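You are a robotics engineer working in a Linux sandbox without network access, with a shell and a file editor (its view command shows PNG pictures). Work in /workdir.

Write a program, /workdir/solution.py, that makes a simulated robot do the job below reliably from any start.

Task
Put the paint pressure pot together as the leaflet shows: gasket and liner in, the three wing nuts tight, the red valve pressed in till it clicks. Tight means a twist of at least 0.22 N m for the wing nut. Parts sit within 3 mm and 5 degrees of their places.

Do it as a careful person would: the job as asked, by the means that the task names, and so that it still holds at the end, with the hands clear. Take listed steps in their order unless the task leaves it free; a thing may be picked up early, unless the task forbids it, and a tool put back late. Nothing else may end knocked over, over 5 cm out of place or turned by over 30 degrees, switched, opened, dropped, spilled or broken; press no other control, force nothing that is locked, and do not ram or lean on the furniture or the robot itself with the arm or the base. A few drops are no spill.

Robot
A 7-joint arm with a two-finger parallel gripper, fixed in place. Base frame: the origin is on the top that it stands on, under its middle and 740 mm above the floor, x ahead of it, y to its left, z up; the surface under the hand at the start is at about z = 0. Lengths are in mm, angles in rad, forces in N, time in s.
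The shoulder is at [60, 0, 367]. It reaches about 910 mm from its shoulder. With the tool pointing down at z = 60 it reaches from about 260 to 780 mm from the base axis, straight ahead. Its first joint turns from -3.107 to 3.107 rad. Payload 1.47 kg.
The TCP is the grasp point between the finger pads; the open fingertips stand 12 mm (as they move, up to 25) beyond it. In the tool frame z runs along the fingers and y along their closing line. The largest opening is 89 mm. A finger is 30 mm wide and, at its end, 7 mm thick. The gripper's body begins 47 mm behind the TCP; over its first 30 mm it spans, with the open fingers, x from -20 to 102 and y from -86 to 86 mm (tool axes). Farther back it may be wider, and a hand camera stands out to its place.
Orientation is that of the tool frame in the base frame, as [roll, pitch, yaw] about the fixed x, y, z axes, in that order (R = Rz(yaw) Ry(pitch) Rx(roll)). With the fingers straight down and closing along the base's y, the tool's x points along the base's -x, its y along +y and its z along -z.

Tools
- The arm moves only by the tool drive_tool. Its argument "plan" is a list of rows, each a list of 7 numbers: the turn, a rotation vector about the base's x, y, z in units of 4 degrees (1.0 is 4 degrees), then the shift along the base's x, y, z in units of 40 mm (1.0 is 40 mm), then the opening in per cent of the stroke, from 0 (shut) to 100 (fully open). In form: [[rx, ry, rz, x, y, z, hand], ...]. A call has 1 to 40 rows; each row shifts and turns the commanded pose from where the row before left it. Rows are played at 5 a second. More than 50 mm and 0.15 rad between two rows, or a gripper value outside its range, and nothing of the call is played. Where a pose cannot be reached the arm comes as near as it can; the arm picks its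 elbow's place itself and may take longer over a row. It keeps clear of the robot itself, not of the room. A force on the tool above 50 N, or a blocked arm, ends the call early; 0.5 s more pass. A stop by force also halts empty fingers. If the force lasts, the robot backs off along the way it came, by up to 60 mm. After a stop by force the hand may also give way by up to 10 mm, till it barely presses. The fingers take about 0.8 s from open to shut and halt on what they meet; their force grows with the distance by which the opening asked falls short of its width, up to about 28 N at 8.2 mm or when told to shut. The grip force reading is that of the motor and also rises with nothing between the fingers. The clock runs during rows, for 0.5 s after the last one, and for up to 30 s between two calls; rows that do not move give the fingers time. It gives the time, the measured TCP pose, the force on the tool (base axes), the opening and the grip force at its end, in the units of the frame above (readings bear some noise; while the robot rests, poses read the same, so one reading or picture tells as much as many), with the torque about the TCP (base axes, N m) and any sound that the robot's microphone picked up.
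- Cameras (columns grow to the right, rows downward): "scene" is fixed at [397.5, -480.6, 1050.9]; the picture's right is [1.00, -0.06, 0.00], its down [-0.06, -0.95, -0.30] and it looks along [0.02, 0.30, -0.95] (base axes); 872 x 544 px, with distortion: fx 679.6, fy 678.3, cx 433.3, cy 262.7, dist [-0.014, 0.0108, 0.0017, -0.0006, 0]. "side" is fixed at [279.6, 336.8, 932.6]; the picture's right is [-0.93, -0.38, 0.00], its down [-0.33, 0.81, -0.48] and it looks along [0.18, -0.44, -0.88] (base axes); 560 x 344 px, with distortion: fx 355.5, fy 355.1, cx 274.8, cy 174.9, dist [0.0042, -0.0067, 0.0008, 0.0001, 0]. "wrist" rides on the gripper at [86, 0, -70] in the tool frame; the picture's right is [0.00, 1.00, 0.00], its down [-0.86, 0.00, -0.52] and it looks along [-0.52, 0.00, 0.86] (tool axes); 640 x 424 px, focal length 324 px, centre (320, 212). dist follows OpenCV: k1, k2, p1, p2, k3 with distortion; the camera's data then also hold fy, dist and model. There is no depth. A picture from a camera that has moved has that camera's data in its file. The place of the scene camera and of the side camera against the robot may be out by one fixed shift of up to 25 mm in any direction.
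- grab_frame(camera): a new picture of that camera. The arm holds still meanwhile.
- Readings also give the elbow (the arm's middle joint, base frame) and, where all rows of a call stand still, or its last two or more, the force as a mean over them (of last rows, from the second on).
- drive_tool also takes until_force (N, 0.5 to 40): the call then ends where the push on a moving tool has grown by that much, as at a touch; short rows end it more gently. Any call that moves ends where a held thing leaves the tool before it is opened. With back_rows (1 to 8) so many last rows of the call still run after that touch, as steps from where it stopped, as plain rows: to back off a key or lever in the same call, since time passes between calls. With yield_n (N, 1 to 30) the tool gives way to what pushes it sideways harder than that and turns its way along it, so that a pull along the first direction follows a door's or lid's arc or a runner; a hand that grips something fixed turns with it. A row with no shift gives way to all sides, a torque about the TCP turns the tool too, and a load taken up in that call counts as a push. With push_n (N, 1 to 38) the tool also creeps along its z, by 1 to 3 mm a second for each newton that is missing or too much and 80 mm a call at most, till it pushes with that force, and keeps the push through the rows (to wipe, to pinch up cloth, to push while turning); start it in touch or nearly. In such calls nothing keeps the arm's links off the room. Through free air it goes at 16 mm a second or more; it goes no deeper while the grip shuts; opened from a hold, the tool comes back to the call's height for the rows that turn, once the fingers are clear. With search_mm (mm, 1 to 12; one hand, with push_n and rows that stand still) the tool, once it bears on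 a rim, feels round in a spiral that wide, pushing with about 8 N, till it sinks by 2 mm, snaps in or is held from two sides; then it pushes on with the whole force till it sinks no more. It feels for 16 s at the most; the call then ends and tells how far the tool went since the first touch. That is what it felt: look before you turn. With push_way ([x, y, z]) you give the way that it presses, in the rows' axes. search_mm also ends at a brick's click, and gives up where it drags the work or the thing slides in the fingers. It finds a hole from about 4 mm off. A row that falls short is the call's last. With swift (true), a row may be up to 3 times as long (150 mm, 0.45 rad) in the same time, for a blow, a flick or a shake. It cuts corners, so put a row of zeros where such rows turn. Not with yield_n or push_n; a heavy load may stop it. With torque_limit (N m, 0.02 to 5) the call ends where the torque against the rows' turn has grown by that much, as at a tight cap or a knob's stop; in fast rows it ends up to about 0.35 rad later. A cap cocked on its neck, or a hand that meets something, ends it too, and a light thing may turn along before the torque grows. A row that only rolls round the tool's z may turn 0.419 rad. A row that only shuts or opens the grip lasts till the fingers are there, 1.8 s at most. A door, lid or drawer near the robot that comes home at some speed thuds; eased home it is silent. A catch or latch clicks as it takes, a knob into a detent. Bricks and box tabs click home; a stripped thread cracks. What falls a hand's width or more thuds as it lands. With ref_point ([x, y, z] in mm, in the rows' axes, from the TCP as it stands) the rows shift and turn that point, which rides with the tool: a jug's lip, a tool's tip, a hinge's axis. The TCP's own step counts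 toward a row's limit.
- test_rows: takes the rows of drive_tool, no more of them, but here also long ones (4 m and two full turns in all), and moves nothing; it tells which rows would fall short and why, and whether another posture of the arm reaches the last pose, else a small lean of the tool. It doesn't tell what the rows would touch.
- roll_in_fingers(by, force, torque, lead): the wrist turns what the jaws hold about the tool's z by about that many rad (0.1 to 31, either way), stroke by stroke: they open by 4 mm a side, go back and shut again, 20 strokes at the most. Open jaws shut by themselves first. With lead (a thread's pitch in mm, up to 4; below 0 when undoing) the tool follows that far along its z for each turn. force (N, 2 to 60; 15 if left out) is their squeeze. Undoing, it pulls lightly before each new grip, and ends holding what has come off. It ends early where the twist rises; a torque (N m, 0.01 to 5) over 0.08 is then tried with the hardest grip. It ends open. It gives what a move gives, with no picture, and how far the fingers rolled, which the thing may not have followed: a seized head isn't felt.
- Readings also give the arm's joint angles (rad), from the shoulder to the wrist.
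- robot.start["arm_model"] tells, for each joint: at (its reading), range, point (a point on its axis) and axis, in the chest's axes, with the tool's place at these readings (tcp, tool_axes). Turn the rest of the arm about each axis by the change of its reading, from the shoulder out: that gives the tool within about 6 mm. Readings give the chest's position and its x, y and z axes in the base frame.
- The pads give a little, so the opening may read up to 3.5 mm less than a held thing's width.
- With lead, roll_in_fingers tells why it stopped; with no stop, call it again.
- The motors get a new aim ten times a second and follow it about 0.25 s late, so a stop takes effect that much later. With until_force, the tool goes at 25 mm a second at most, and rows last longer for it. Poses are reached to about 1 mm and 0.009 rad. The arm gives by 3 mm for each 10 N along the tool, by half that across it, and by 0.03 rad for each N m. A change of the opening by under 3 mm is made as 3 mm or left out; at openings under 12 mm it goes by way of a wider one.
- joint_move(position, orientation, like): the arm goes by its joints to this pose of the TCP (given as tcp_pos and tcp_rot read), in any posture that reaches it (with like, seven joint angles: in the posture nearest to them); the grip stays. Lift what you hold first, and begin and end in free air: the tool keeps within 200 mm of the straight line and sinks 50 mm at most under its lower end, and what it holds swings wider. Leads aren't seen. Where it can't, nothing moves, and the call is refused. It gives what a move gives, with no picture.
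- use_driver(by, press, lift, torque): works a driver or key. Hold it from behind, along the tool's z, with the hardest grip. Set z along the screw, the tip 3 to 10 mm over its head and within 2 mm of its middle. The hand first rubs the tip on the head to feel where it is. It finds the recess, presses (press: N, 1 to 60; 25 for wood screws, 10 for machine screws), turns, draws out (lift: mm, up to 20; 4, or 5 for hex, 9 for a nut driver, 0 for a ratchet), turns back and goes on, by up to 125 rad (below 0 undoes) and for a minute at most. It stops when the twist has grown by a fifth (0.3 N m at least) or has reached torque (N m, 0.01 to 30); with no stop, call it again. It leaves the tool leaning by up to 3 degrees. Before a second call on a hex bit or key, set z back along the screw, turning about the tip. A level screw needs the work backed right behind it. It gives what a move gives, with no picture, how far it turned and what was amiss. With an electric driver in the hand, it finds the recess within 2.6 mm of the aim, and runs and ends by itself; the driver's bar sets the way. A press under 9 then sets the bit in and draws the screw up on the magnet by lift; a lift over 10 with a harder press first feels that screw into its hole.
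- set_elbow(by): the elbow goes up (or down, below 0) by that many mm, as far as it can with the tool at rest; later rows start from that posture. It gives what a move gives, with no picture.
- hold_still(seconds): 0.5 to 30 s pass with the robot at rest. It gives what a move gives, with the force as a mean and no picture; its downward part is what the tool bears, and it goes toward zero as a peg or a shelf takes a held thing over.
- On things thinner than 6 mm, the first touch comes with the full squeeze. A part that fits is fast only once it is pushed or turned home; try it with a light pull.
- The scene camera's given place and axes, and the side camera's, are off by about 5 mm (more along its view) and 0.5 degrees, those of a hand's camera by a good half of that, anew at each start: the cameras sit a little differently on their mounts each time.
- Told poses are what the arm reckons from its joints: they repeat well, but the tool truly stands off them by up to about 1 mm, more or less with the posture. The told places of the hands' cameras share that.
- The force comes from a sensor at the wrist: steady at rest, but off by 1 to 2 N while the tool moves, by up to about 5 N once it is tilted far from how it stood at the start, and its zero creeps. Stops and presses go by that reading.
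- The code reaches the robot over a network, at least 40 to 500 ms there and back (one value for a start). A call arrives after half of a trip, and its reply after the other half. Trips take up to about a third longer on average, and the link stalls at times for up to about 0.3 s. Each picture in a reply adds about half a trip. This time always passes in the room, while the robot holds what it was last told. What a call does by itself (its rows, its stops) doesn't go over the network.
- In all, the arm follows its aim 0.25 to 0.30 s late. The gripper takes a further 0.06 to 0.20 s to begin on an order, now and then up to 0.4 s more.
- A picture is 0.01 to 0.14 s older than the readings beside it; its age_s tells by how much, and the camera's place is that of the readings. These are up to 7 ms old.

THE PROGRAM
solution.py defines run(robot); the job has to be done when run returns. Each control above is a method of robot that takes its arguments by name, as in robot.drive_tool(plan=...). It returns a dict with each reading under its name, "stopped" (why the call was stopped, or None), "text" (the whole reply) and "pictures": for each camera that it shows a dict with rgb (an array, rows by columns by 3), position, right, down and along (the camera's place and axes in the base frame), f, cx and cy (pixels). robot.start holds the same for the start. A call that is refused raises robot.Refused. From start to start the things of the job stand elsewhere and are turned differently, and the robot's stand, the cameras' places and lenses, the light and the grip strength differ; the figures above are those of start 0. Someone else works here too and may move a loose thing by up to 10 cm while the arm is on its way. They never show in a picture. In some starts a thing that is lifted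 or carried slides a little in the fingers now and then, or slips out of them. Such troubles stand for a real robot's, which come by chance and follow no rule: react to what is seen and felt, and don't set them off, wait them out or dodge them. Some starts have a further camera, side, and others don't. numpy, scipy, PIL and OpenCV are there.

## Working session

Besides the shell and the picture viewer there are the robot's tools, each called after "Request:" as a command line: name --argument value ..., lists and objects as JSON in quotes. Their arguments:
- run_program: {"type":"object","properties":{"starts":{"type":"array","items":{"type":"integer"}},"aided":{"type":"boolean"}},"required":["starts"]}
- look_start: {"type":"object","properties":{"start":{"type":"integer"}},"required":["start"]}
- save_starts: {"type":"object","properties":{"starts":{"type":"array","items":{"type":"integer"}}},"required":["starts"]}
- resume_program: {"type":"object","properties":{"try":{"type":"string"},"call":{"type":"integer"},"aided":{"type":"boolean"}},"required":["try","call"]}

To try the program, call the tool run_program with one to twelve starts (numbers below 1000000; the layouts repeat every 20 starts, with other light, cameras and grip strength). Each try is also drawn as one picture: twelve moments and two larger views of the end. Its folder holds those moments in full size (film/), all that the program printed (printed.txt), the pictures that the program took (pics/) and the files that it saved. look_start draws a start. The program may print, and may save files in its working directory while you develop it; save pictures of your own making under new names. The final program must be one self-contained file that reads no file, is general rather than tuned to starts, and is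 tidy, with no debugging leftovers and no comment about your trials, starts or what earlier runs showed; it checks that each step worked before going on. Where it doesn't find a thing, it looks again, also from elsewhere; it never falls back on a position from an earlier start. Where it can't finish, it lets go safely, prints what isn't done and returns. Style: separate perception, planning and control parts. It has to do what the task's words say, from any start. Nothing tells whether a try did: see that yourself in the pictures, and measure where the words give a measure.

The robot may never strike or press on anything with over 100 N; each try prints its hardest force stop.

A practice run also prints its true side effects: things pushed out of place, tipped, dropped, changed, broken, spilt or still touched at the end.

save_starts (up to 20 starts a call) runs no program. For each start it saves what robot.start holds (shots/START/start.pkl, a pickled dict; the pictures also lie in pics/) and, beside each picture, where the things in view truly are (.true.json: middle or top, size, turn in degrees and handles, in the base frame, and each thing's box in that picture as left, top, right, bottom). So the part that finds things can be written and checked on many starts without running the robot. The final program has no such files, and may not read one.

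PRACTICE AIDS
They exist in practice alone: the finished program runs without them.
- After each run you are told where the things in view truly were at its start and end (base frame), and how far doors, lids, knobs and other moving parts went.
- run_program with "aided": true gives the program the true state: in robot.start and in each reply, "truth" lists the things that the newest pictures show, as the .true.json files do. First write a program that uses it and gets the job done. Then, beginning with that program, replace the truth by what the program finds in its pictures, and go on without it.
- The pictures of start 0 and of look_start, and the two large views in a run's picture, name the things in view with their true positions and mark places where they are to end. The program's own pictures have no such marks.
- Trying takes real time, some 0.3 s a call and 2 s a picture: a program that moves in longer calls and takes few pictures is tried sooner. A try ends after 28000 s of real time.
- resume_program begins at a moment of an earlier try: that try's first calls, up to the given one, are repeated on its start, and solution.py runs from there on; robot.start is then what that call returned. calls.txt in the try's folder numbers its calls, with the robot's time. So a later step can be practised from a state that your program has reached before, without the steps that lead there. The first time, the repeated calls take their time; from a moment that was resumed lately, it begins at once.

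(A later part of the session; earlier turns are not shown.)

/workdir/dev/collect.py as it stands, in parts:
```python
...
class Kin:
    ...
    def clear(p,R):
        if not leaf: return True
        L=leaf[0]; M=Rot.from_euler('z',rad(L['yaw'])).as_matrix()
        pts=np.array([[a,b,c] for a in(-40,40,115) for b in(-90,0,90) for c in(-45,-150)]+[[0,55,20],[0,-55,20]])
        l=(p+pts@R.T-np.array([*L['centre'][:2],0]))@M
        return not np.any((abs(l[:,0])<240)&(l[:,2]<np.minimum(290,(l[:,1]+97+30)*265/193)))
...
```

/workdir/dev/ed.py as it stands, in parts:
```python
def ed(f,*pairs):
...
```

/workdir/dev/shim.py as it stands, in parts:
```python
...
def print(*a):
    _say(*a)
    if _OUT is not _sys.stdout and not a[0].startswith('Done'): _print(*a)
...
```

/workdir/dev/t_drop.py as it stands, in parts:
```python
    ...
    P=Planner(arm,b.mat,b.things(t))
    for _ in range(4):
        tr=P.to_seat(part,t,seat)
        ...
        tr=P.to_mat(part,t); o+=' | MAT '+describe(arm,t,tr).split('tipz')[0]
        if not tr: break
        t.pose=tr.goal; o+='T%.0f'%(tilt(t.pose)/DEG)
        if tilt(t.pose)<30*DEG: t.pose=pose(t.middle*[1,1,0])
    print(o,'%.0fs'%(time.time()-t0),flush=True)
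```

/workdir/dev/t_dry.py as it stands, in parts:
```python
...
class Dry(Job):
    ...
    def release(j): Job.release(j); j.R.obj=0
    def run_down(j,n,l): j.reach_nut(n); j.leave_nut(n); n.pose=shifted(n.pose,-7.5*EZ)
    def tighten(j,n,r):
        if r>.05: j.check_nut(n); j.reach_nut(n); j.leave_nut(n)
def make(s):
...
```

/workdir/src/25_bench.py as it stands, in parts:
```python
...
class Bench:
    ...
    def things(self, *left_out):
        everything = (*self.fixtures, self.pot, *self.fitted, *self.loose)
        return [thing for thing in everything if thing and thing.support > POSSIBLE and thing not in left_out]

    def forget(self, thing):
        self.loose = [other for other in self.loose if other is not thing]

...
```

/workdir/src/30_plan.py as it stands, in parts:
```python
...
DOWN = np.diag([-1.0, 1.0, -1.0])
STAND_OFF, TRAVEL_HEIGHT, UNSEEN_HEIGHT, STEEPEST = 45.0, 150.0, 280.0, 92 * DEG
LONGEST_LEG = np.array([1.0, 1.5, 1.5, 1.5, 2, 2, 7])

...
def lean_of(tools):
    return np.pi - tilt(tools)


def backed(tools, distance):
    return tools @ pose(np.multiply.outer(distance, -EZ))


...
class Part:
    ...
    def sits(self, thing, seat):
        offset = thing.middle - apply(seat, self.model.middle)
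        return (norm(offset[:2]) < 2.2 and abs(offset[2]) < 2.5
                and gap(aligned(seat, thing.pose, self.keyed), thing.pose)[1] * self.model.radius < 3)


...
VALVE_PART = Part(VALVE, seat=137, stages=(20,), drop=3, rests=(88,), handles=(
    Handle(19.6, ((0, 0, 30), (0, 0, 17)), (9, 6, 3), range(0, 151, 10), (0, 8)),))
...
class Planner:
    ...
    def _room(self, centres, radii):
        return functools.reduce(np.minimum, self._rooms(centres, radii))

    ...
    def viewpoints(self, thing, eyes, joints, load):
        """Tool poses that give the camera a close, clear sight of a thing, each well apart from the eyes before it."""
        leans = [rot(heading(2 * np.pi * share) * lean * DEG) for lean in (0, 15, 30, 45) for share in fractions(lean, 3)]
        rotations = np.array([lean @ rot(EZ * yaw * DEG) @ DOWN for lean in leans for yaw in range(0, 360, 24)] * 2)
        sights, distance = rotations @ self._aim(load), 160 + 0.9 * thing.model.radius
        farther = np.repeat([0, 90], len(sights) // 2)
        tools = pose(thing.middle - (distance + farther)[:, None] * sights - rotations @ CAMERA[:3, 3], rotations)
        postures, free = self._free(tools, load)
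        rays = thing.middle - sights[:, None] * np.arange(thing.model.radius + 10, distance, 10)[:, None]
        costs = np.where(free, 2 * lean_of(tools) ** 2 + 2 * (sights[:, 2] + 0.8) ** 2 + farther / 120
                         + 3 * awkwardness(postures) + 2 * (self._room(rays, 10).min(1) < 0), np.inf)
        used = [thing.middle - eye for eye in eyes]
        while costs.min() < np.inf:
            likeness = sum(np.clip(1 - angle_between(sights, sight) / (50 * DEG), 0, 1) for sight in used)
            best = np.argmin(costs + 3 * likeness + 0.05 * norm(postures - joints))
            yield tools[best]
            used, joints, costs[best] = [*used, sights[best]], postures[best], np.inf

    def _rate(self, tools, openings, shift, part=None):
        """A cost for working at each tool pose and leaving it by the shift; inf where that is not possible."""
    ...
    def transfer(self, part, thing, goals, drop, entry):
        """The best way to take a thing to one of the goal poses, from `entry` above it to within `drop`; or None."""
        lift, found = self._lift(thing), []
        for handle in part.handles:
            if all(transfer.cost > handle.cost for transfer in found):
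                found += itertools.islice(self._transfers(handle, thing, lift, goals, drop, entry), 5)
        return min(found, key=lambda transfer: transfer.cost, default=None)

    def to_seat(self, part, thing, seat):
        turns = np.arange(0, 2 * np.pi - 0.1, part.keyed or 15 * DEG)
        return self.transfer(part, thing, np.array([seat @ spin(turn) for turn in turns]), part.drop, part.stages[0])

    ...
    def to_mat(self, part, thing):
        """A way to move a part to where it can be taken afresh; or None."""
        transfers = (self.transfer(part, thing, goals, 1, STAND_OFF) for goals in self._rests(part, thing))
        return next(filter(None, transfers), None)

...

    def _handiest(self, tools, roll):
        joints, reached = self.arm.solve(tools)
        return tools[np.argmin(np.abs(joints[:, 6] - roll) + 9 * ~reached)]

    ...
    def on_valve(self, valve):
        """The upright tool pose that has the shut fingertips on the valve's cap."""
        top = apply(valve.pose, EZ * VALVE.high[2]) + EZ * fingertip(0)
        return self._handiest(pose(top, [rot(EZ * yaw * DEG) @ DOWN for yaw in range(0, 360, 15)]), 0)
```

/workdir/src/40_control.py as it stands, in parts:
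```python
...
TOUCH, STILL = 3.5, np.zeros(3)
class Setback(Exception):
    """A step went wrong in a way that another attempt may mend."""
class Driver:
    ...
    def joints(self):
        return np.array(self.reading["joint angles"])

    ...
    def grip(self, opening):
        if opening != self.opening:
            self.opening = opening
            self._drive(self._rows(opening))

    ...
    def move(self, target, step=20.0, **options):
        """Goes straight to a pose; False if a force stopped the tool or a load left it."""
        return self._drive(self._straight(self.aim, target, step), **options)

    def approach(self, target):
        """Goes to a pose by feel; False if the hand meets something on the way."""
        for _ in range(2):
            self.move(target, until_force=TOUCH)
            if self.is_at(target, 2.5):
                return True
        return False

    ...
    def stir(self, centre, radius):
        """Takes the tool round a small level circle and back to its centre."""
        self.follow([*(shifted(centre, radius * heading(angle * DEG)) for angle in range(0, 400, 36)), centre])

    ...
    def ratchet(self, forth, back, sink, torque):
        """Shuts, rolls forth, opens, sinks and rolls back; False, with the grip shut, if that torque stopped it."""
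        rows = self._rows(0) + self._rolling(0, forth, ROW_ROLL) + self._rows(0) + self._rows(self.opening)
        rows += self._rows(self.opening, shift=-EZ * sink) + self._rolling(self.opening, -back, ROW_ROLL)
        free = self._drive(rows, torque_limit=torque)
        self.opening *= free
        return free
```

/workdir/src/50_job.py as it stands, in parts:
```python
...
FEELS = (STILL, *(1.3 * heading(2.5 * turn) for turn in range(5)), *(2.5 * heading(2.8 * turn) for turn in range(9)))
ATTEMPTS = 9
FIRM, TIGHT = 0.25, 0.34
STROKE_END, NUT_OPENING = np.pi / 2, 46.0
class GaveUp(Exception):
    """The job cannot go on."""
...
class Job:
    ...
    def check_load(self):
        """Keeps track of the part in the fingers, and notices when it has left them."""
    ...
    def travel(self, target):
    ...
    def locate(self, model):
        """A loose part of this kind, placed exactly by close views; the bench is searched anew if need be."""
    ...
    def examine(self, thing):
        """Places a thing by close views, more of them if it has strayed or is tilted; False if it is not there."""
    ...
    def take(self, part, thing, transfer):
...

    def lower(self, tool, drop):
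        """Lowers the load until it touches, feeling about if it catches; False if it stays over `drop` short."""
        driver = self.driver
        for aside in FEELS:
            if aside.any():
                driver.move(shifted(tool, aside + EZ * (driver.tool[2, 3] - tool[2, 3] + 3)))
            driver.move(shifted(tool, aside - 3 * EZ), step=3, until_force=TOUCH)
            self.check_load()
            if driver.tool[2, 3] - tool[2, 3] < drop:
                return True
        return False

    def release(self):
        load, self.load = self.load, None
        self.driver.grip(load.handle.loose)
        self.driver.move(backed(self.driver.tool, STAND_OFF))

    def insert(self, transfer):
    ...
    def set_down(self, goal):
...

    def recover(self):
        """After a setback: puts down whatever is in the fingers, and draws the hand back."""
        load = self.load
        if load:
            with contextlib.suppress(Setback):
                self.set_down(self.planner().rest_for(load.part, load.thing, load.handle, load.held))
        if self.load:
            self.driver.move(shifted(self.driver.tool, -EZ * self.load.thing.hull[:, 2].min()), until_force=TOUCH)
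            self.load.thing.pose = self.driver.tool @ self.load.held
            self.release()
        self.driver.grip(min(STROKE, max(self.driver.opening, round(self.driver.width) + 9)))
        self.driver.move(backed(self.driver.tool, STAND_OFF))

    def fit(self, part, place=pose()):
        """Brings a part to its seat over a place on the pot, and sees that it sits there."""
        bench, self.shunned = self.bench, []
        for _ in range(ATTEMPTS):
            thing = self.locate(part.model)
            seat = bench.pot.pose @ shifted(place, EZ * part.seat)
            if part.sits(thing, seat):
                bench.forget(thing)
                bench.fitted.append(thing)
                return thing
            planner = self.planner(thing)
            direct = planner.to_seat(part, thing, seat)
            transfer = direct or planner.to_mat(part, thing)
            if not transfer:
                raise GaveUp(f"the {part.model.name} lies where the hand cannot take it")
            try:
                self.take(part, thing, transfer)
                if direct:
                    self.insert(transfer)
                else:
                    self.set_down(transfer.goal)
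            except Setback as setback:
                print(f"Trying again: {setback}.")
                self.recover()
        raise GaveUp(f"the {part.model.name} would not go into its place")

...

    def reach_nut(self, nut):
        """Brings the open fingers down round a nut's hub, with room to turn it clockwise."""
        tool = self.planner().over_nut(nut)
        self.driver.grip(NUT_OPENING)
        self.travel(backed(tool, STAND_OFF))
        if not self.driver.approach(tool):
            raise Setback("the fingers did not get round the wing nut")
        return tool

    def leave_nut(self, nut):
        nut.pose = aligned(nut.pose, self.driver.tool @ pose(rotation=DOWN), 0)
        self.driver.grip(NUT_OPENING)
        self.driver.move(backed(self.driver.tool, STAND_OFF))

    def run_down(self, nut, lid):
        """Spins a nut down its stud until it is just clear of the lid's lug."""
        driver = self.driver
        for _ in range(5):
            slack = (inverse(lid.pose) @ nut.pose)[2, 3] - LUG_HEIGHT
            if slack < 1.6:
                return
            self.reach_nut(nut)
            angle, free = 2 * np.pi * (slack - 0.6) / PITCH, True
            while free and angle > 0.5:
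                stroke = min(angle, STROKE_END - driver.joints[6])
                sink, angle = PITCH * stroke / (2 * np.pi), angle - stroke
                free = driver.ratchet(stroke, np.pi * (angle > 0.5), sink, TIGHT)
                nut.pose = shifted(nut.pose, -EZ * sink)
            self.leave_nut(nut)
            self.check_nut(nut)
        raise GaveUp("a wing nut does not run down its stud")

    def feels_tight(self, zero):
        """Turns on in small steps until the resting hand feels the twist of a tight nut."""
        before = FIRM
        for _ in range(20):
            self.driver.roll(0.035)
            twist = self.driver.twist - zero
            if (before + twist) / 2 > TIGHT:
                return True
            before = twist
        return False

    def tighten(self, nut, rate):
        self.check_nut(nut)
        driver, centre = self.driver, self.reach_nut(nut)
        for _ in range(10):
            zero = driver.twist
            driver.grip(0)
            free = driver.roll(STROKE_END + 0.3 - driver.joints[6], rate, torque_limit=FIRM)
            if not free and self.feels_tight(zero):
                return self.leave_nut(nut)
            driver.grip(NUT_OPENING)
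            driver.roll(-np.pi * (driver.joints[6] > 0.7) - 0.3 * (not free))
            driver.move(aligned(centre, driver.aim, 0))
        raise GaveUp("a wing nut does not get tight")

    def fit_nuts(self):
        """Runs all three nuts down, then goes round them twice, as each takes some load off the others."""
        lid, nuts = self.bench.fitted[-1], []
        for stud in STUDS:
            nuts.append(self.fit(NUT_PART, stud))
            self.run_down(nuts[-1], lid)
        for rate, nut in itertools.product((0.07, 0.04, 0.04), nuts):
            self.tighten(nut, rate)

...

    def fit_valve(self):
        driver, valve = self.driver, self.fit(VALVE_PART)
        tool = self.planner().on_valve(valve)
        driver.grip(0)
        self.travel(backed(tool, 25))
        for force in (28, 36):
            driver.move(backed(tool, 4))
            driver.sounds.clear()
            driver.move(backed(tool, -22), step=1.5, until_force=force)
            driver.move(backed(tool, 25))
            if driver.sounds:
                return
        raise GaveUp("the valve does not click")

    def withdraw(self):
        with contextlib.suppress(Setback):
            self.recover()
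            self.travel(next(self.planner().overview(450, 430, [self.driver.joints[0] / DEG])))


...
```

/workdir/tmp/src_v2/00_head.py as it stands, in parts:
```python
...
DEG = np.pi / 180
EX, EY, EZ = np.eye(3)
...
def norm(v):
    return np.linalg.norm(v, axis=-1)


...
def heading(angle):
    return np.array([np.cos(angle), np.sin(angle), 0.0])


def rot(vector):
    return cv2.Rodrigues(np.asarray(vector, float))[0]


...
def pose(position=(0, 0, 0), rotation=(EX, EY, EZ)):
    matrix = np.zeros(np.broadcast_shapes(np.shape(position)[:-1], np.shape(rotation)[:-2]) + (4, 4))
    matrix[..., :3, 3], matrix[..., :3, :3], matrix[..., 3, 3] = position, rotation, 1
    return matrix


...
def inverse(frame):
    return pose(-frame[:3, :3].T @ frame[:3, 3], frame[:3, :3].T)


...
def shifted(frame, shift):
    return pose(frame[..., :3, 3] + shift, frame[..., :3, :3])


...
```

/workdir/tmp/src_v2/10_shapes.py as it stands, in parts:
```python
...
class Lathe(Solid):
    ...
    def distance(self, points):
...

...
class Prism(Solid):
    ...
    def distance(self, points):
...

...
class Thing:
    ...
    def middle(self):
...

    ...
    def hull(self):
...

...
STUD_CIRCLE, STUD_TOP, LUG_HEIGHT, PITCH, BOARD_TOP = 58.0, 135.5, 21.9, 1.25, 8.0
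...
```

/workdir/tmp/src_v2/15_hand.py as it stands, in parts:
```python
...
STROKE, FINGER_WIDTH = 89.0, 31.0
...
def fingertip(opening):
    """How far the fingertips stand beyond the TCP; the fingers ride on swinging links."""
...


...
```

```bash
cd /workdir; for s in 51 53 54 57; do echo == $s; grep -e EXP -e 'see_in_hand.*valve' -e '! ' runs/023_start$s/trace.txt | sed -e 's/  */ /g' -e 's/^\[[^]]*\] //' -e "s/'until_force'/F/" -e 's/see_in_hand.* T\([0-9.]*\) Y.* s/   T\1 s/' -e 's/ Y[-0-9.]*$//' | awk '/^   T/{printf "%s  ",$0;next}{print}' | cut -c1-170; done
```

```text
== 51
   T0.5 s0.81 | err [0.4 0.9 0.1] T1  EXP 0 1.0 1.5 [-0.1] []
   T0.4 s0.81 | err [-0. 0.8 -0.3] T1  EXP 0 1.7 1.5 [-0.2] []
   T0.1 s0.81 | err [-0. 0.4 -0. ] T1  EXP 0 1.0 2.7 [0.3] []
   T0.2 s0.79 | err [-0.5 0.8 -0.6] T1  EXP 0 1.7 2.7 [1.6] []
   T0.6 s0.79 | err [ 0.2 0.4 -0.4] T1  EXP 0.8 1.0 1.5 [7.9 2.9 7.6 1. 4.3 0.4] []
   T0.5 s0.81 | err [-0.1 0.1 -0.8] T1  EXP 0.8 1.7 1.5 [0.3] []
   T0.2 s0.79 | err [ 0.1 0.6 -0.1] T1  EXP 0.8 1.0 2.7 [ 8.4 -0.4 3.9 -0.8 0.9] []
   T0.3 s0.83 | err [0.6 1.2 0.1] T1  EXP 0.8 1.7 2.7 [ 7.9 -0.1 0.5] []
   T0.9 s0.80 | err [ 0.1 1. -0. ] T1  EXP 0.8 1.0 1.5 [ 6.5 -0.8 3.6 -0.4 -0.2] []
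   T0.6 s0.80 | err [-0. 0.5 -0.4] T0  EXP 0.8 1.7 1.5 [8.1 0. 0.4] []
   T0.2 s0.79 | err [ 0.2 1.1 -0.5] T1  EXP 0.8 1.0 2.7 [0.3] []
   T0.1 s0.80 | err [ 0.3 0.7 -0.2] T1  EXP 0.8 1.7 2.7 [0.4] []
   T0.3 s0.80 | err [-0.1 1.1 -0.3] T1  EXP 1.5 1.0 1.5 [8.4 2.8 7.3 1.2 0.5] []
   T0.4 s0.78 | err [-0.1 0.6 0.1] T1  EXP 1.5 1.7 1.5 [ 7.9 -0.5 0.6] []
   T0.5 s0.78 | err [ 0.2 1. -0.3] T1  EXP 1.5 1.0 2.7 [10.3 -0.8 5.6 -0.9 3.2 1.5] []
   T0.7 s0.78 | err [ 0.3 1. -0. ] T1  EXP 1.5 1.7 2.7 [8.7 0.1 1.1] []
   T1.9 s0.80 | err [ 0.6 1.2 -0. ] T2  EXP 1.5 1.0 1.5 [ 8.8 2.7 6.5 -0.7 5.7 0.1] []
   T3.4 s0.82 | err [-0.4 1. -0.3] T3  EXP 1.5 1.7 1.5 [2.9] []
   T0.4 s0.81 | err [-0.4 0.9 -0.8] T1  EXP 1.5 1.0 2.7 [ 7.3 5.3 6.8 -0.4 0.3] []
   T0.9 s0.80 | err [ 0.3 0.9 -0.3] T2  EXP 1.5 1.7 2.7 [ 8.1 -0.4 4.9 -1. 0.6] []
   T0.6 s0.80 | err [0.2 1. 0.3] T1  EXP 2.2 1.0 1.5 [8.9 3.7 8.9 5.2 9.1 2.8] []
   T0.9 s0.80 | err [ 0.3 1.4 -0.1] T1  EXP 2.2 1.7 1.5 [ 8.1 -1.4 5.3 0. 3.3 0. ] []
   T1.8 s0.83 | err [ 0.2 0.8 -0.8] T1  EXP 2.2 1.0 2.7 [7.8 0.6 1.8] []
   T0.5 s0.81 | err [-0.3 0.4 -0.6] T0  EXP 2.2 1.7 2.7 [9.6 0.2 3.4 2.6 1.8] []
== 53
   T0.2 s0.43 | err [ 0.4 -0.5 0.5] T1  EXP 0 1.0 1.5 [1.2] []
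   T1.2 s0.51 | err [-0.7 0.2 0.6] T1  EXP 0 1.7 1.5 [1.] []
   T1.6 s0.75 | err [-1. -1. -0.5] T1  EXP 0 1.0 2.7 [6.9 0. 0.4] []
   T0.7 s0.75 | err [-0.9 -1.3 -0. ] T1  EXP 0 1.7 2.7 [6.9 0. 0. ] []
   T1.1 s0.76 | err [-0.5 -1.1 0.1] T2  EXP 0.8 1.0 1.5 [ 8.2 1.9 8. -0.3 0.7] []
   T1.1 s0.77 | err [-0.7 -1.2 -0.5] T2  EXP 0.8 1.7 1.5 [0.4] []
   T0.6 s0.74 | err [-0.3 -1.7 0.1] T1  EXP 0.8 1.0 2.7 [8.4 5.6 8.4 0. 1.6] []
   T0.5 s0.75 | err [-1.2 -1.6 0.3] T1  EXP 0.8 1.7 2.7 [7.7 0. 0.9] []
   T3.1 s0.72 | err [-0.9 -1.5 0.3] T4  EXP 0.8 1.0 1.5 [0.5] []
   T0.7 s0.74 | err [-0.7 -1.8 0.4] T1  EXP 0.8 1.7 1.5 [7.2 4.7 6.8 0.3 0.5] []
   T0.1 s0.74 | err [-0.4 -0.9 -0.3] T1  EXP 0.8 1.0 2.7 [ 8.3 -0.2 0.3] []
   T0.8 s0.72 | err [-0.5 -1. 0.1] T2  EXP 0.8 1.7 2.7 [6.8 0.1 0.6] []
   T0.4 s0.72 | err [-1. -1.4 -0.4] T1  EXP 1.5 1.0 1.5 [8.6 3.5 8.7 0.9 7.7 0. ] []
   T1.8 s0.74 | err [-1.2 -1.2 0.1] T3  EXP 1.5 1.7 1.5 [ 8.4 0.7 7.4 -0.4 0.5] []
   T1.6 s0.72 | err [-0.8 -0.8 -0.8] T1  EXP 1.5 1.0 2.7 [ 8.1 -0.5 3.5 -0.4 0.5] []
   T0.2 s0.74 | err [-0.9 -1.2 -0.4] T1  EXP 1.5 1.7 2.7 [7.9 0.6 0.3] []
   T1.2 s0.70 | err [-0.9 -1.2 -0.3] T3  EXP 1.5 1.0 1.5 [2.3] []
   T0.8 s0.73 | err [-0.1 -1.7 0.5] T1  EXP 1.5 1.7 1.5 [8.1 0.1 0.6] []
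   T0.5 s0.75 | err [-0.4 -1.2 0.4] T1  EXP 1.5 1.0 2.7 [ 8.8 3.8 8.2 2.8 6.3 -0.2] []
   T0.6 s0.73 | err [-0.8 -1.5 0. ] T1  EXP 1.5 1.7 2.7 [0.4] []
   T0.2 s0.71 | err [-1.3 -0.9 0.2] T1  EXP 2.2 1.0 1.5 [ 7.7 -0.8 0.4] []
   T1.5 s0.71 | err [-1.3 -1.1 -0.5] T3  EXP 2.2 1.7 1.5 [ 7.8 0.2 4.4 -0.6 2.6] []
   T1.6 s0.71 | err [-1.6 -1. -0.8] T0  EXP 2.2 1.0 2.7 [0.2] []
   T0.3 s0.71 | err [-0.9 -1.3 -0.1] T1  EXP 2.2 1.7 2.7 [ 8.1 -0.8 4.9 0.8 2.3] []
== 54
   T0.6 s0.79 | err [-1.6 -0.4 -0.7] T1  EXP 0 1.0 1.5 [-0.4] []
   T0.4 s0.79 | err [-1.8 -0.2 -0.2] T1  EXP 0 1.7 1.5 [ 6.8 -0.5 -0.1] []
   T0.3 s0.78 | err [-1.3 -0.9 -0.7] T1  EXP 0 1.0 2.7 [0.2] []
   T0.1 s0.78 | err [-1. -0.2 -0.1] T1  EXP 0 1.7 2.7 [0.] []
   T0.1 s0.77 | err [-1.2 -1.1 -0.6] T1  EXP 0.8 1.0 1.5 [ 8.5 2.8 8.2 -0.5 -0.1] []
   T1.0 s0.78 | err [-1. -0.9 -0.8] T2  EXP 0.8 1.7 1.5 [ 7.5 -0.3 0.2] []
   T1.1 s0.78 | err [-1. -1. -0.7] T2  EXP 0.8 1.0 2.7 [ 7.6 -0.4 -0. ] []
   T0.6 s0.79 | err [-1. -0.4 -0.5] T1  EXP 0.8 1.7 2.7 [ 8.1 -0.7 1.3] []
   T1.4 s0.78 | err [-0.8 -0.2 -0.5] T3  EXP 0.8 1.0 1.5 [-0.2] []
   T0.3 s0.78 | err [-1.4 -0.4 -1. ] T1  EXP 0.8 1.7 1.5 [ 7.4 -1. -0.4] []
   T0.9 s0.79 | err [-1.5 -0.3 -0.6] T2  EXP 0.8 1.0 2.7 [-0.5] []
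   T0.6 s0.78 | err [-1.3 -0.3 -0.7] T1  EXP 0.8 1.7 2.7 [0.1] []
   T0.5 s0.76 | err [-1.2 -0.4 -0.2] T2  EXP 1.5 1.0 1.5 [ 7.5 2.6 7.2 -0.5 -0.1] []
   T3.4 s0.75 | err [-1.6 -0.6 -0.3] T4  EXP 1.5 1.7 1.5 [ 7.1 -0.6 -0.5] []
   T0.1 s0.74 | err [-1.3 -0.4 -1. ] T2  EXP 1.5 1.0 2.7 [ 7.6 3.8 7.3 -0.9 -0.3] []
   T0.8 s0.74 | err [-1.2 -0.5 -1.1] T2  EXP 1.5 1.7 2.7 [ 7.7 -0.8 2.3] []
   T2.9 s0.75 | err [-1.1 -0.7 -0.9] T5  EXP 1.5 1.0 1.5 [ 6.9 -0.9 -0.5] []
   T0.3 s0.77 | err [-1.1 -0.8 -1.1] T2  EXP 1.5 1.7 1.5 [ 7.9 -0.4 6.2 0.1 3.3 -1.1] []
   T1.4 s0.77 | err [-0.9 -1.1 -0.8] T4  EXP 1.5 1.0 2.7 [ 7. -0.2 3.8 -0.8 0.2] []
   T0.7 s0.78 | err [-1.1 -0. -0.9] T3  EXP 1.5 1.7 2.7 [ 7.2 -0.4 -0.2] []
   T0.6 s0.75 | err [-1. -0.5 -0.7] T3  EXP 2.2 1.0 1.5 [ 8.4 -1. 7. -1.3 1.4] []
   T2.8 s0.74 | err [-0.7 -0.6 -1.3] T4  EXP 2.2 1.7 1.5 [ 6.9 -1.4 3.9 -1.7 1.3] []
   T0.7 s0.71 | err [-1.2 -0.2 -1. ] T1  EXP 2.2 1.0 2.7 [7.7 7.9 6.5 3.9 7.7 3.5] []
   T3.2 s0.74 | err [-0.9 -0.4 -0.9] T5  EXP 2.2 1.7 2.7 [ 7.2 -1.5 3.9 -1.8 0.3] []
== 57
   T1.2 s0.83 | err [ 0.2 -0.1 -0.5] T1  EXP 0 1.0 1.5 [ 6.5 -1. -0.1] []
   T0.6 s0.81 | err [-0.1 -0.7 -0.2] T2  EXP 0 1.7 1.5 [-0.1] []
   T0.2 s0.80 | err [-0.6 -0.5 -0.1] T1  EXP 0 1.0 2.7 [0.2] []
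   T0.6 s0.82 | err [-0.3 -0.4 -0.4] T1  EXP 0 1.7 2.7 [ 6.3 -0.4 -0.1] []
   T0.4 s0.79 | err [-0.1 -0.3 -0.3] T2  EXP 0.8 1.0 1.5 [ 6.7 -0.7 -0.1] []
   T0.3 s0.82 | err [-0.6 -0.4 -1. ] T1  EXP 0.8 1.7 1.5 [ 7.3 -0.9 4.9 -0.9 -0.4] []
   T0.6 s0.83 | err [-0.6 -0. -0.9] T2  EXP 0.8 1.0 2.7 [-0.2] []
   T0.3 s0.79 | err [ 0.1 -0.4 -0.3] T1  EXP 0.8 1.7 2.7 [ 7. 0. 4. -1.6 0.8] []
   T0.8 s0.81 | err [-0.5 -0.8 -0.3] T2  EXP 0.8 1.0 1.5 [ 6.5 -0.2 -0.1] []
   T0.4 s0.78 | err [-0.3 -0.2 -1.1] T1  EXP 0.8 1.7 1.5 [ 8.6 -0.1 7.5 -0.5 0.5] []
   T0.7 s0.77 | err [-0.3 -0.6 -0.9] T2  EXP 0.8 1.0 2.7 [ 7.6 -1.4 0.2] []
   T0.3 s0.77 | err [-0.2 -0.4 0. ] T1  EXP 0.8 1.7 2.7 [-0.1] []
   T0.7 s0.75 | err [ 0.1 -0.6 -1.2] T1  EXP 1.5 1.0 1.5 [ 6.5 4. 5.9 1.1 4.7 -0.1] []
   T1.0 s0.75 | err [-0.5 -0.4 -1. ] T3  EXP 1.5 1.7 1.5 [ 7. -0.1 0.1] []
   T0.7 s0.76 | err [-0.3 -0.6 -0.5] T2  EXP 1.5 1.0 2.7 [ 9. 2.8 7.3 3.2 7.5 -0.8] []
   T2.3 s0.72 | err [-0.5 -0.4 -0.8] T4  EXP 1.5 1.7 2.7 [ 7.7 -0.8 2.6] []
   T2.9 s0.70 | err [-0.6 -0.1 -0.8] T4  EXP 1.5 1.0 1.5 [-0.2] []
   T0.3 s0.74 | err [ 0.4 -1.1 -0.8] T1  EXP 1.5 1.7 1.5 [ 9.4 -0.2 7.5 -0.3 0.4] []
   T1.0 s0.72 | err [ 0.2 -0.5 -0.2] T3  EXP 1.5 1.0 2.7 [ 8. 2.5 6. -0.1 2.6] []
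   T0.4 s0.72 | err [ 0.4 -0.8 -1.2] T1  EXP 1.5 1.7 2.7 [7.1 0.2 0.3] []
   T0.6 s0.71 | err [-0.5 -0.3 -0.6] T2  EXP 2.2 1.0 1.5 [9.6 2.2 8.4 0.4 6.2 3.4] []
   T1.3 s0.68 | err [-0.2 -1. -0.2] T3  EXP 2.2 1.7 1.5 [ 7.8 1. 6.5 -0.6 2.1] []
   T2.5 s0.73 | err [-0.4 -0.9 -0.1] T2  EXP 2.2 1.0 2.7 [8.6 4.3 9. 2.7 6.6 0.1] []
   T3.1 s0.72 | err [ 0.6 -0.9 -0.6] T5  EXP 2.2 1.7 2.7 [ 6.8 -1.1 3. -0.7 -0.1] []
```

```bash
cd /workdir; cat > /tmp/e.py <<'EOF'
exec(open('/workdir/dev/ed.py').read())
ed('50_job.py',
("FEELS = ","ATTEMPTS"),"",
("    def lower(","    def release("),
'''    def lower(self, tool, drop):
        """Lowers the load until it touches, stirring lightly if it catches; False if it stays over `drop` short."""
        driver = self.driver
        for radius in (0, 1.7, 1.7, 2.6, 1.2):
            if radius:
                driver.stir(shifted(tool, EZ * (driver.tool[2, 3] - tool[2, 3] - 2.5)), radius)
            driver.move(shifted(tool, -3 * EZ), step=3, until_force=TOUCH)
            self.check_load()
            if driver.tool[2, 3] - tool[2, 3] < drop:
                return True
        return False

''',
("    def fit(self","    def reach_nut"),
'''    def persist(self, attempt, *arguments):
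        """Repeats an attempt, drawing back after each setback, until it gives a result."""
        for _ in range(ATTEMPTS):
            try:
                if result := attempt(*arguments):
                    return result
            except Setback as setback:
                print(f"Trying again: {setback}.")
                self.recover()
        raise GaveUp(f"{ATTEMPTS} attempts did not do it")

    def bring_on(self, part, place):
        """Looks at a part, and gives it if it sits in its seat; else takes it there, or to where it is handier."""
        thing = self.locate(part.model)
        seat = self.bench.pot.pose @ shifted(place, EZ * part.seat)
        if part.sits(thing, seat):
            return thing
        planner = self.planner(thing)
        if transfer := planner.to_seat(part, thing, seat):
            self.take(part, thing, transfer)
            self.insert(transfer)
        elif transfer := planner.to_mat(part, thing):
            self.take(part, thing, transfer)
            self.set_down(transfer.goal)
        elif push := planner.push(thing):
            self.nudge(thing, *push)
        else:
            raise Setback(f"the {part.model.name} lies where the hand cannot get at it")
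        return None

    def fit(self, part, place=pose()):
        """Brings a part to its seat over a place on the pot, and sees that it sits there."""
        self.shunned = []
        thing = self.persist(self.bring_on, part, place)
        self.bench.forget(thing)
        self.bench.fitted.append(thing)
        return thing

    # ---- the wing nuts ----

    def check_nut(self, nut):
        before = nut.pose
        if not self.examine(nut) or abs(norm((nut.pose - self.bench.pot.pose)[:2, 3]) - STUD_CIRCLE) > 3:
            nut.pose = before
            raise Setback("a wing nut is not to be seen on its stud")

''',
"    def recover(self):",
'''    def nudge(self, thing, tool, shift):
        """Slides a part out into the open with the shut fingers."""
        driver = self.driver
        self.shunned.append(tool)
        driver.grip(0)
        self.travel(backed(tool, STAND_OFF))
        if not driver.approach(tool):
            raise Setback(f"the fingers did not get behind the {thing.model.name}")
        driver.move(shifted(tool, shift), until_force=TOUCH)
        thing.pose = shifted(thing.pose, (driver.tool - tool)[:3, 3])
        driver.move(backed(driver.tool, STAND_OFF))

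    def recover(self):''',
("    def run_down(","    def feels_tight"),
'''    def run_down(self, nut, lid):
        """Looks at a nut, and tells whether it is just clear of the lid's lug; if not, spins it down to there."""
        self.check_nut(nut)
        driver, slack = self.driver, (inverse(lid.pose) @ nut.pose)[2, 3] - LUG_HEIGHT
        if slack < 1.6:
            return True
        self.reach_nut(nut)
        angle, free = 2 * np.pi * (slack - 0.6) / PITCH, True
        while free and angle > 0.5:
            stroke = min(angle, STROKE_END - driver.joints[6])
            sink, angle = PITCH * stroke / (2 * np.pi), angle - stroke
            free = driver.ratchet(stroke, np.pi * (angle > 0.5), sink, TIGHT)
            nut.pose = shifted(nut.pose, -EZ * sink)
        self.leave_nut(nut)
        return False

''',
'''                return self.leave_nut(nut)
''','''                self.leave_nut(nut)
                return True
''',
"            self.run_down(nuts[-1], lid)","            self.persist(self.run_down, nuts[-1], lid)",
"(0.07, 0.04, 0.04)","(0.07, 0.04)",
"            self.tighten(nut, rate)","            self.persist(self.tighten, nut, rate)",
("    def fit_valve","    def withdraw"),
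'''    def press(self, valve):
        """Presses the valve with the shut fingertips until it has clicked."""
        driver, tool = self.driver, self.planner().on_valve(valve)
        driver.grip(0)
        self.travel(backed(tool, 25))
        for force in (28, 36):
            driver.move(backed(tool, 4))
            driver.move(backed(tool, -22), step=1.5, until_force=force)
            driver.move(backed(tool, 25))
            if any("snap" in sound or "click" in sound for sound in driver.sounds):
                return True
        raise GaveUp("the valve does not click")

    def fit_valve(self):
        self.driver.sounds.clear()
        self.persist(self.press, self.fit(VALVE_PART))

''')
ed('30_plan.py',
"    def _handiest(",
'''    def push(self, thing):
        """A tool pose with the shut fingers beside a part, and the shift that slides it into the open; or None."""
        rotations, low, options = leaning((0, 20, 40, 60), 7, 30), thing.hull[:, 2].min(), []
        core = thing.hull[thing.hull[:, 2] > low + 3]
        for way in map(heading, np.arange(0, 360, 20) * DEG):
            rooms = self._room(core + np.arange(0, PUSH_LENGTH, 5)[:, None, None] * way, 0).min(1)
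            if rooms.min() > min(rooms[0], 0) - 1.5:
                behind = 3 - ((core - thing.middle) @ way).min() + np.abs(way @ rotations) @ (FINGER_WIDTH / 2, 9, 12)
                heights = low + 3 + np.abs(rotations[:, 2]) @ (FINGER_WIDTH / 2, 7.5, 0)
                tips = thing.middle * [1, 1, 0] - np.outer(behind, way) + np.outer(heights, EZ)
                tools = backed(pose(tips, rotations), fingertip(0))[heights < low + 11]
                room = min(other.distance(thing.middle[None] + PUSH_LENGTH * way + 20 * EZ)[0] for other in self.things)
                costs = (self._rate(tools, (0,), PUSH_LENGTH * way, thing) + lean_of(tools) ** 2
                         + np.abs(tools[:, :3, 0] @ way) - min(room, 70) / 20)
                options.append((costs.min(), tools[costs.argmin()], PUSH_LENGTH * way))
        cost, *push = min(options, key=lambda option: option[0], default=[np.inf])
        return push if cost < np.inf else None

    def _handiest(''',
'''        leans = [rot(heading(2 * np.pi * share) * lean * DEG) for lean in (0, 15, 30, 45) for share in fractions(lean, 3)]
        rotations = np.array([lean @ rot(EZ * yaw * DEG) @ DOWN for lean in leans for yaw in range(0, 360, 24)] * 2)
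''','''        rotations = np.tile(leaning((0, 15, 30, 45), 3, 24), (2, 1, 1))
''',
"def backed(",
'''def leaning(leans, spacing, roll_step):
    """Rotations of the tool that lean it by these degrees to all sides, each with all rolls."""
    return np.array([rot(heading(2 * np.pi * share) * lean * DEG) @ rot(EZ * roll * DEG) @ DOWN
                     for lean in leans for share in fractions(lean, spacing) for roll in range(0, 360, roll_step)])


def backed(''',
"LONGEST_LEG = np","PUSH_LENGTH = 60.0\nLONGEST_LEG = np",
"pose(top, [rot(EZ * yaw * DEG) @ DOWN for yaw in range(0, 360, 15)])","pose(top, leaning([0], 1, 15))")
ed('/workdir/dev/t_dry.py',"n.pose=shifted(n.pose,-7.5*EZ)","n.pose=shifted(n.pose,-7.5*EZ); return True","j.reach_nut(n); j.leave_nut(n)\ndef make","j.reach_nut(n); j.leave_nut(n)\n        return True\ndef make")
ed('/workdir/dev/t_drop.py',"        if not tr: break\n","""        if not tr:
            t1=time.time(); p=P.push(t); o+=' | PUSH '+('NONE' if not p else 'lean %.0f %.0fs'%(lean_of(p[0])/DEG,time.time()-t1))
            if not p: pickle.dump((s,t.pose),open(f'/workdir/tmp/drop{sys.argv[1]}_{it}.pkl','wb')); o+=str([(u.model.name,round(float(u.distance(t.middle[None])[0]))) for u in b.things(t) if u.distance(t.middle[None])[0]<50]); break
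            t.pose=shifted(t.pose,p[1])
            while P._room(t.hull,0).min()>1.2 or (t.hull[:,2].min()>1 and P._room(t.hull,0).min()>.3): t.pose=shifted(t.pose,-.3*EZ)
            continue
""","for _ in range(4):","for _ in range(5):")
EOF
python3 /tmp/e.py; cd dev; (timeout 550 python3 t_drop.py 1 35 > ../tmp/o1 2>&1 & timeout 550 python3 t_drop.py 2 35 > ../tmp/o2 2>&1; wait); cat ../tmp/o1 ../tmp/o2 | sort | cut -c1-230
```

```text
gasket 22 T180 z0 pot156 r394 | MAT NONE | PUSH lean 20 1s | MAT NONE | PUSH lean 20 2s | MAT NONE | PUSH lean 20 2s | MAT NONE | PUSH lean 20 1s | MAT NONE | PUSH lean 20 2s 9s
gasket 23 T0 z0 pot125 r279 | SEAT w18 cost 1.69 lean 0/0  2s
gasket 25 T180 z0 pot127 r304 | MAT NONE | PUSH lean 20 1s | MAT NONE | PUSH lean 20 1s | MAT NONE | PUSH lean 20 1s | MAT NONE | PUSH lean 20 1s | MAT NONE | PUSH lean 20 1s 5s
gasket 26 T180 z0 pot137 r270 | MAT NONE | PUSH lean 20 1s | MAT NONE | PUSH lean 20 2s | MAT NONE | PUSH lean 20 3s | MAT NONE | PUSH lean 20 2s | MAT NONE | PUSH lean 20 3s 13s
gasket 27 T0 z8 pot238 r211 | SEAT w18 cost 0.35 lean 10/10  1s
gasket 29 T180 z0 pot131 r258 | MAT NONE | PUSH lean 20 1s | MAT NONE | PUSH lean 20 2s | MAT NONE | PUSH lean 20 4s | MAT NONE | PUSH lean 20 2s | MAT NONE | PUSH lean 20 3s 13s
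gasket 30 T180 z8 pot131 r294 | MAT NONE | PUSH lean 20 1s | MAT NONE | PUSH lean 20 1s | MAT NONE | PUSH lean 20 0s | MAT NONE | PUSH lean 20 3s | MAT NONE | PUSH lean 20 2s 9s
gasket 30 T180 z8 pot140 r251 | MAT NONE | PUSH lean 20 2s | MAT NONE | PUSH lean 20 1s | MAT NONE | PUSH lean 20 2s | MAT NONE | PUSH lean 20 3s | MAT NONE | PUSH lean 20 2s 11s
gasket 31 T0 z0 pot140 r426 | SEAT w18 cost 1.02 lean 0/0  2s
gasket 33 T180 z8 pot340 r277 | MAT NONE | PUSH lean 20 1s | MAT NONE | PUSH lean 20 3s | MAT NONE | PUSH lean 20 2s | MAT NONE | PUSH lean 20 2s | MAT NONE | PUSH lean 20 2s 10s
lid 22 T133 z8 pot225 r724 | MAT w7 cost 3.20 lean 18/65 T56 | SEAT w26 cost 0.58 lean 28/30  4s
lid 25 T56 z8 pot224 r590 | SEAT w26 cost 0.54 lean 36/20  1s
lid 27 T56 z8 pot187 r617 | SEAT w26 cost 0.53 lean 26/30  1s
lid 29 T56 z0 pot147 r488 | SEAT w26 cost 0.60 lean 27/30  1s
lid 30 T133 z0 pot115 r497 | MAT w7 cost 3.02 lean 51/44 T56 | SEAT w26 cost 0.56 lean 26/30  5s
lid 30 T134 z0 pot119 r501 | SEAT w21 cost 5.63 lean 55/80  2s
lid 33 T134 z0 pot138 r596 | MAT w7 cost 2.72 lean 36/46 T56 | SEAT w26 cost 0.57 lean 36/20  5s
lid 33 T180 z0 pot176 r624 | MAT w7 cost 4.10 lean 60/65 T56 | SEAT w26 cost 0.57 lean 36/20  4s
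lid 34 T133 z8 pot156 r449 | MAT w7 cost 2.60 lean 33/44 T56 | SEAT w26 cost 0.67 lean 33/30  6s
lid 38 T133 z8 pot141 r465 | MAT w7 cost 2.72 lean 36/46 T56 | SEAT w26 cost 0.94 lean 20/40  5s
liner 23 T90 z0 pot124 r375 | SEAT w58 cost 1.52 lean 45/45  1s
liner 24 T90 z-0 pot138 r304 | SEAT w58 cost 2.86 lean 21/75  2s
liner 26 T90 z0 pot123 r276 | SEAT w58 cost 2.61 lean 33/75  2s
liner 26 T90 z0 pot131 r328 | SEAT w58 cost 1.84 lean 33/60  1s
liner 29 T0 z0 pot113 r344 | SEAT w58 cost 0.03 lean 0/0  1s
liner 33 T90 z8 pot227 r372 | SEAT w58 cost 1.72 lean 47/45  1s
liner 34 T180 z8 pot215 r330 | MAT w58 cost 1.75 lean 45/46 T90 | SEAT w58 cost 1.51 lean 47/45  3s
liner 35 T90 z0 pot133 r372 | SEAT w58 cost 2.23 lean 30/60  1s
liner 36 T90 z8 pot227 r299 | SEAT w58 cost 1.65 lean 47/45  1s
liner 37 T90 z0 pot170 r433 | SEAT w58 cost 2.00 lean 33/60  2s
nut 12 T0 z8 pot214 r505 | SEAT w18 cost 0.19 lean 0/0  1s
nut 21 T90 z0 pot284 r577 | MAT NONE | PUSH NONE[('lid board', 17), ('wing nut', 21)] 16s
nut 22 T90 z8 pot195 r586 | SEAT w37 cost 5.92 lean 10/90  5s
nut 23 T129 z0 pot151 r497 | MAT NONE | PUSH lean 20 1s | SEAT w37 cost 4.65 lean 59/70  11s
nut 24 T0 z0 pot147 r550 | SEAT w18 cost 0.16 lean 0/0  1s
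nut 24 T129 z0 pot151 r563 | SEAT w37 cost 5.26 lean 39/90  2s
nut 24 T90 z-0 pot131 r548 | SEAT w37 cost 3.11 lean 30/60  2s
nut 24 T90 z0 pot198 r551 | SEAT w37 cost 3.32 lean 50/40  1s
nut 24 T90 z8 pot217 r658 | MAT w22 cost 4.45 lean 6/6 T90 | SEAT w37 cost 5.45 lean 10/80  20s
nut 25 T129 z0 pot173 r455 | SEAT w37 cost 5.19 lean 49/80  2s
nut 25 T90 z0 pot91 r378 | MAT w22 cost 4.55 lean 3/3 T90 | SEAT w37 cost 3.82 lean 40/50  18s
nut 25 T90 z8 pot291 r642 | SEAT w37 cost 5.96 lean 10/90  4s
nut 27 T90 z0 pot97 r498 | MAT w22 cost 4.63 lean 13/13 T90 | SEAT w37 cost 4.57 lean 40/50  22s
nut 28 T129 z0 pot315 r521 | SEAT w37 cost 5.52 lean 59/70  2s
nut 28 T129 z0 pot87 r228 | MAT NONE | PUSH lean 20 1s | MAT NONE | PUSH lean 20 1s | MAT w37 cost 2.06 lean 1/1 T129 | SEAT w37 cost 5.19 lean 49/80  36s
nut 30 T0 z0 pot159 r511 | SEAT w37 cost 1.08 lean 0/0  2s
nut 31 T129 z0 pot168 r656 | MAT w37 cost 1.92 lean 1/1 T129 | SEAT w37 cost 5.34 lean 39/90  11s
nut 31 T129 z12 pot57 r542 | MAT NONE | PUSH lean 20 1s | MAT w37 cost 1.95 lean 9/9 T129 | SEAT w37 cost 6.08 lean 49/80  30s
nut 31 T129 z8 pot180 r620 | MAT w37 cost 2.22 lean 1/1 T129 | SEAT w37 cost 5.34 lean 39/90  9s
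nut 33 T0 z8 pot300 r638 | SEAT w18 cost 0.19 lean 0/0  1s
nut 34 T90 z8 pot259 r490 | MAT w22 cost 4.48 lean 6/6 T90 | SEAT w37 cost 5.67 lean 2/90  21s
nut 35 T129 z-0 pot105 r385 | SEAT w37 cost 4.92 lean 49/80  2s
nut 36 T90 z12 pot56 r302 | MAT NONE | PUSH NONE[('pot', 9), ('liner', 26)] 22s
nut 36 T90 z8 pot152 r488 | SEAT w37 cost 5.84 lean 10/90  5s
nut 36 T90 z8 pot172 r496 | SEAT w37 cost 4.58 lean 10/80  4s
nut 36 T90 z8 pot248 r567 | SEAT w37 cost 3.62 lean 43/50  2s
nut 38 T0 z0 pot128 r479 | SEAT w18 cost 0.16 lean 0/0  1s
nut 38 T129 z8 pot272 r572 | MAT NONE | PUSH NONE[('lid board', 8), ('wing nut', 21)] 11s
nut 39 T90 z13 pot55 r384 | MAT NONE | PUSH lean 60 1s | SEAT w37 cost 3.92 lean 23/70  23s
nut 39 T90 z8 pot188 r552 | SEAT w37 cost 4.70 lean 20/70  4s
valve 12 T86 z8 pot362 r689 | MAT NONE | PUSH NONE[('lid board', 10)] 11s
valve 21 T86 z0 pot90 r283 | MAT w20 cost 1.68 lean 16/10 T88 | SEAT w20 cost 2.08 lean 38/50  9s
valve 23 T86 z0 pot201 r430 | SEAT w20 cost 2.03 lean 36/50  1s
valve 25 T86 z0 pot193 r565 | MAT w20 cost 1.07 lean 14/14 T88 | SEAT w20 cost 2.41 lean 18/70  8s
valve 27 T86 z0 pot182 r550 | SEAT w20 cost 1.99 lean 46/40  1s
valve 29 T86 z8 pot255 r544 | SEAT w20 cost 2.84 lean 6/80  2s
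valve 31 T86 z12 pot63 r515 | SEAT w20 cost 1.51 lean 38/50  1s
valve 33 T86 z0 pot145 r562 | SEAT w20 cost 2.16 lean 6/80  2s
valve 35 T86 z0 pot114 r370 | SEAT w20 cost 2.16 lean 46/40  2s
valve 35 T86 z0 pot140 r378 | SEAT w20 cost 2.76 lean 4/90  3s
```

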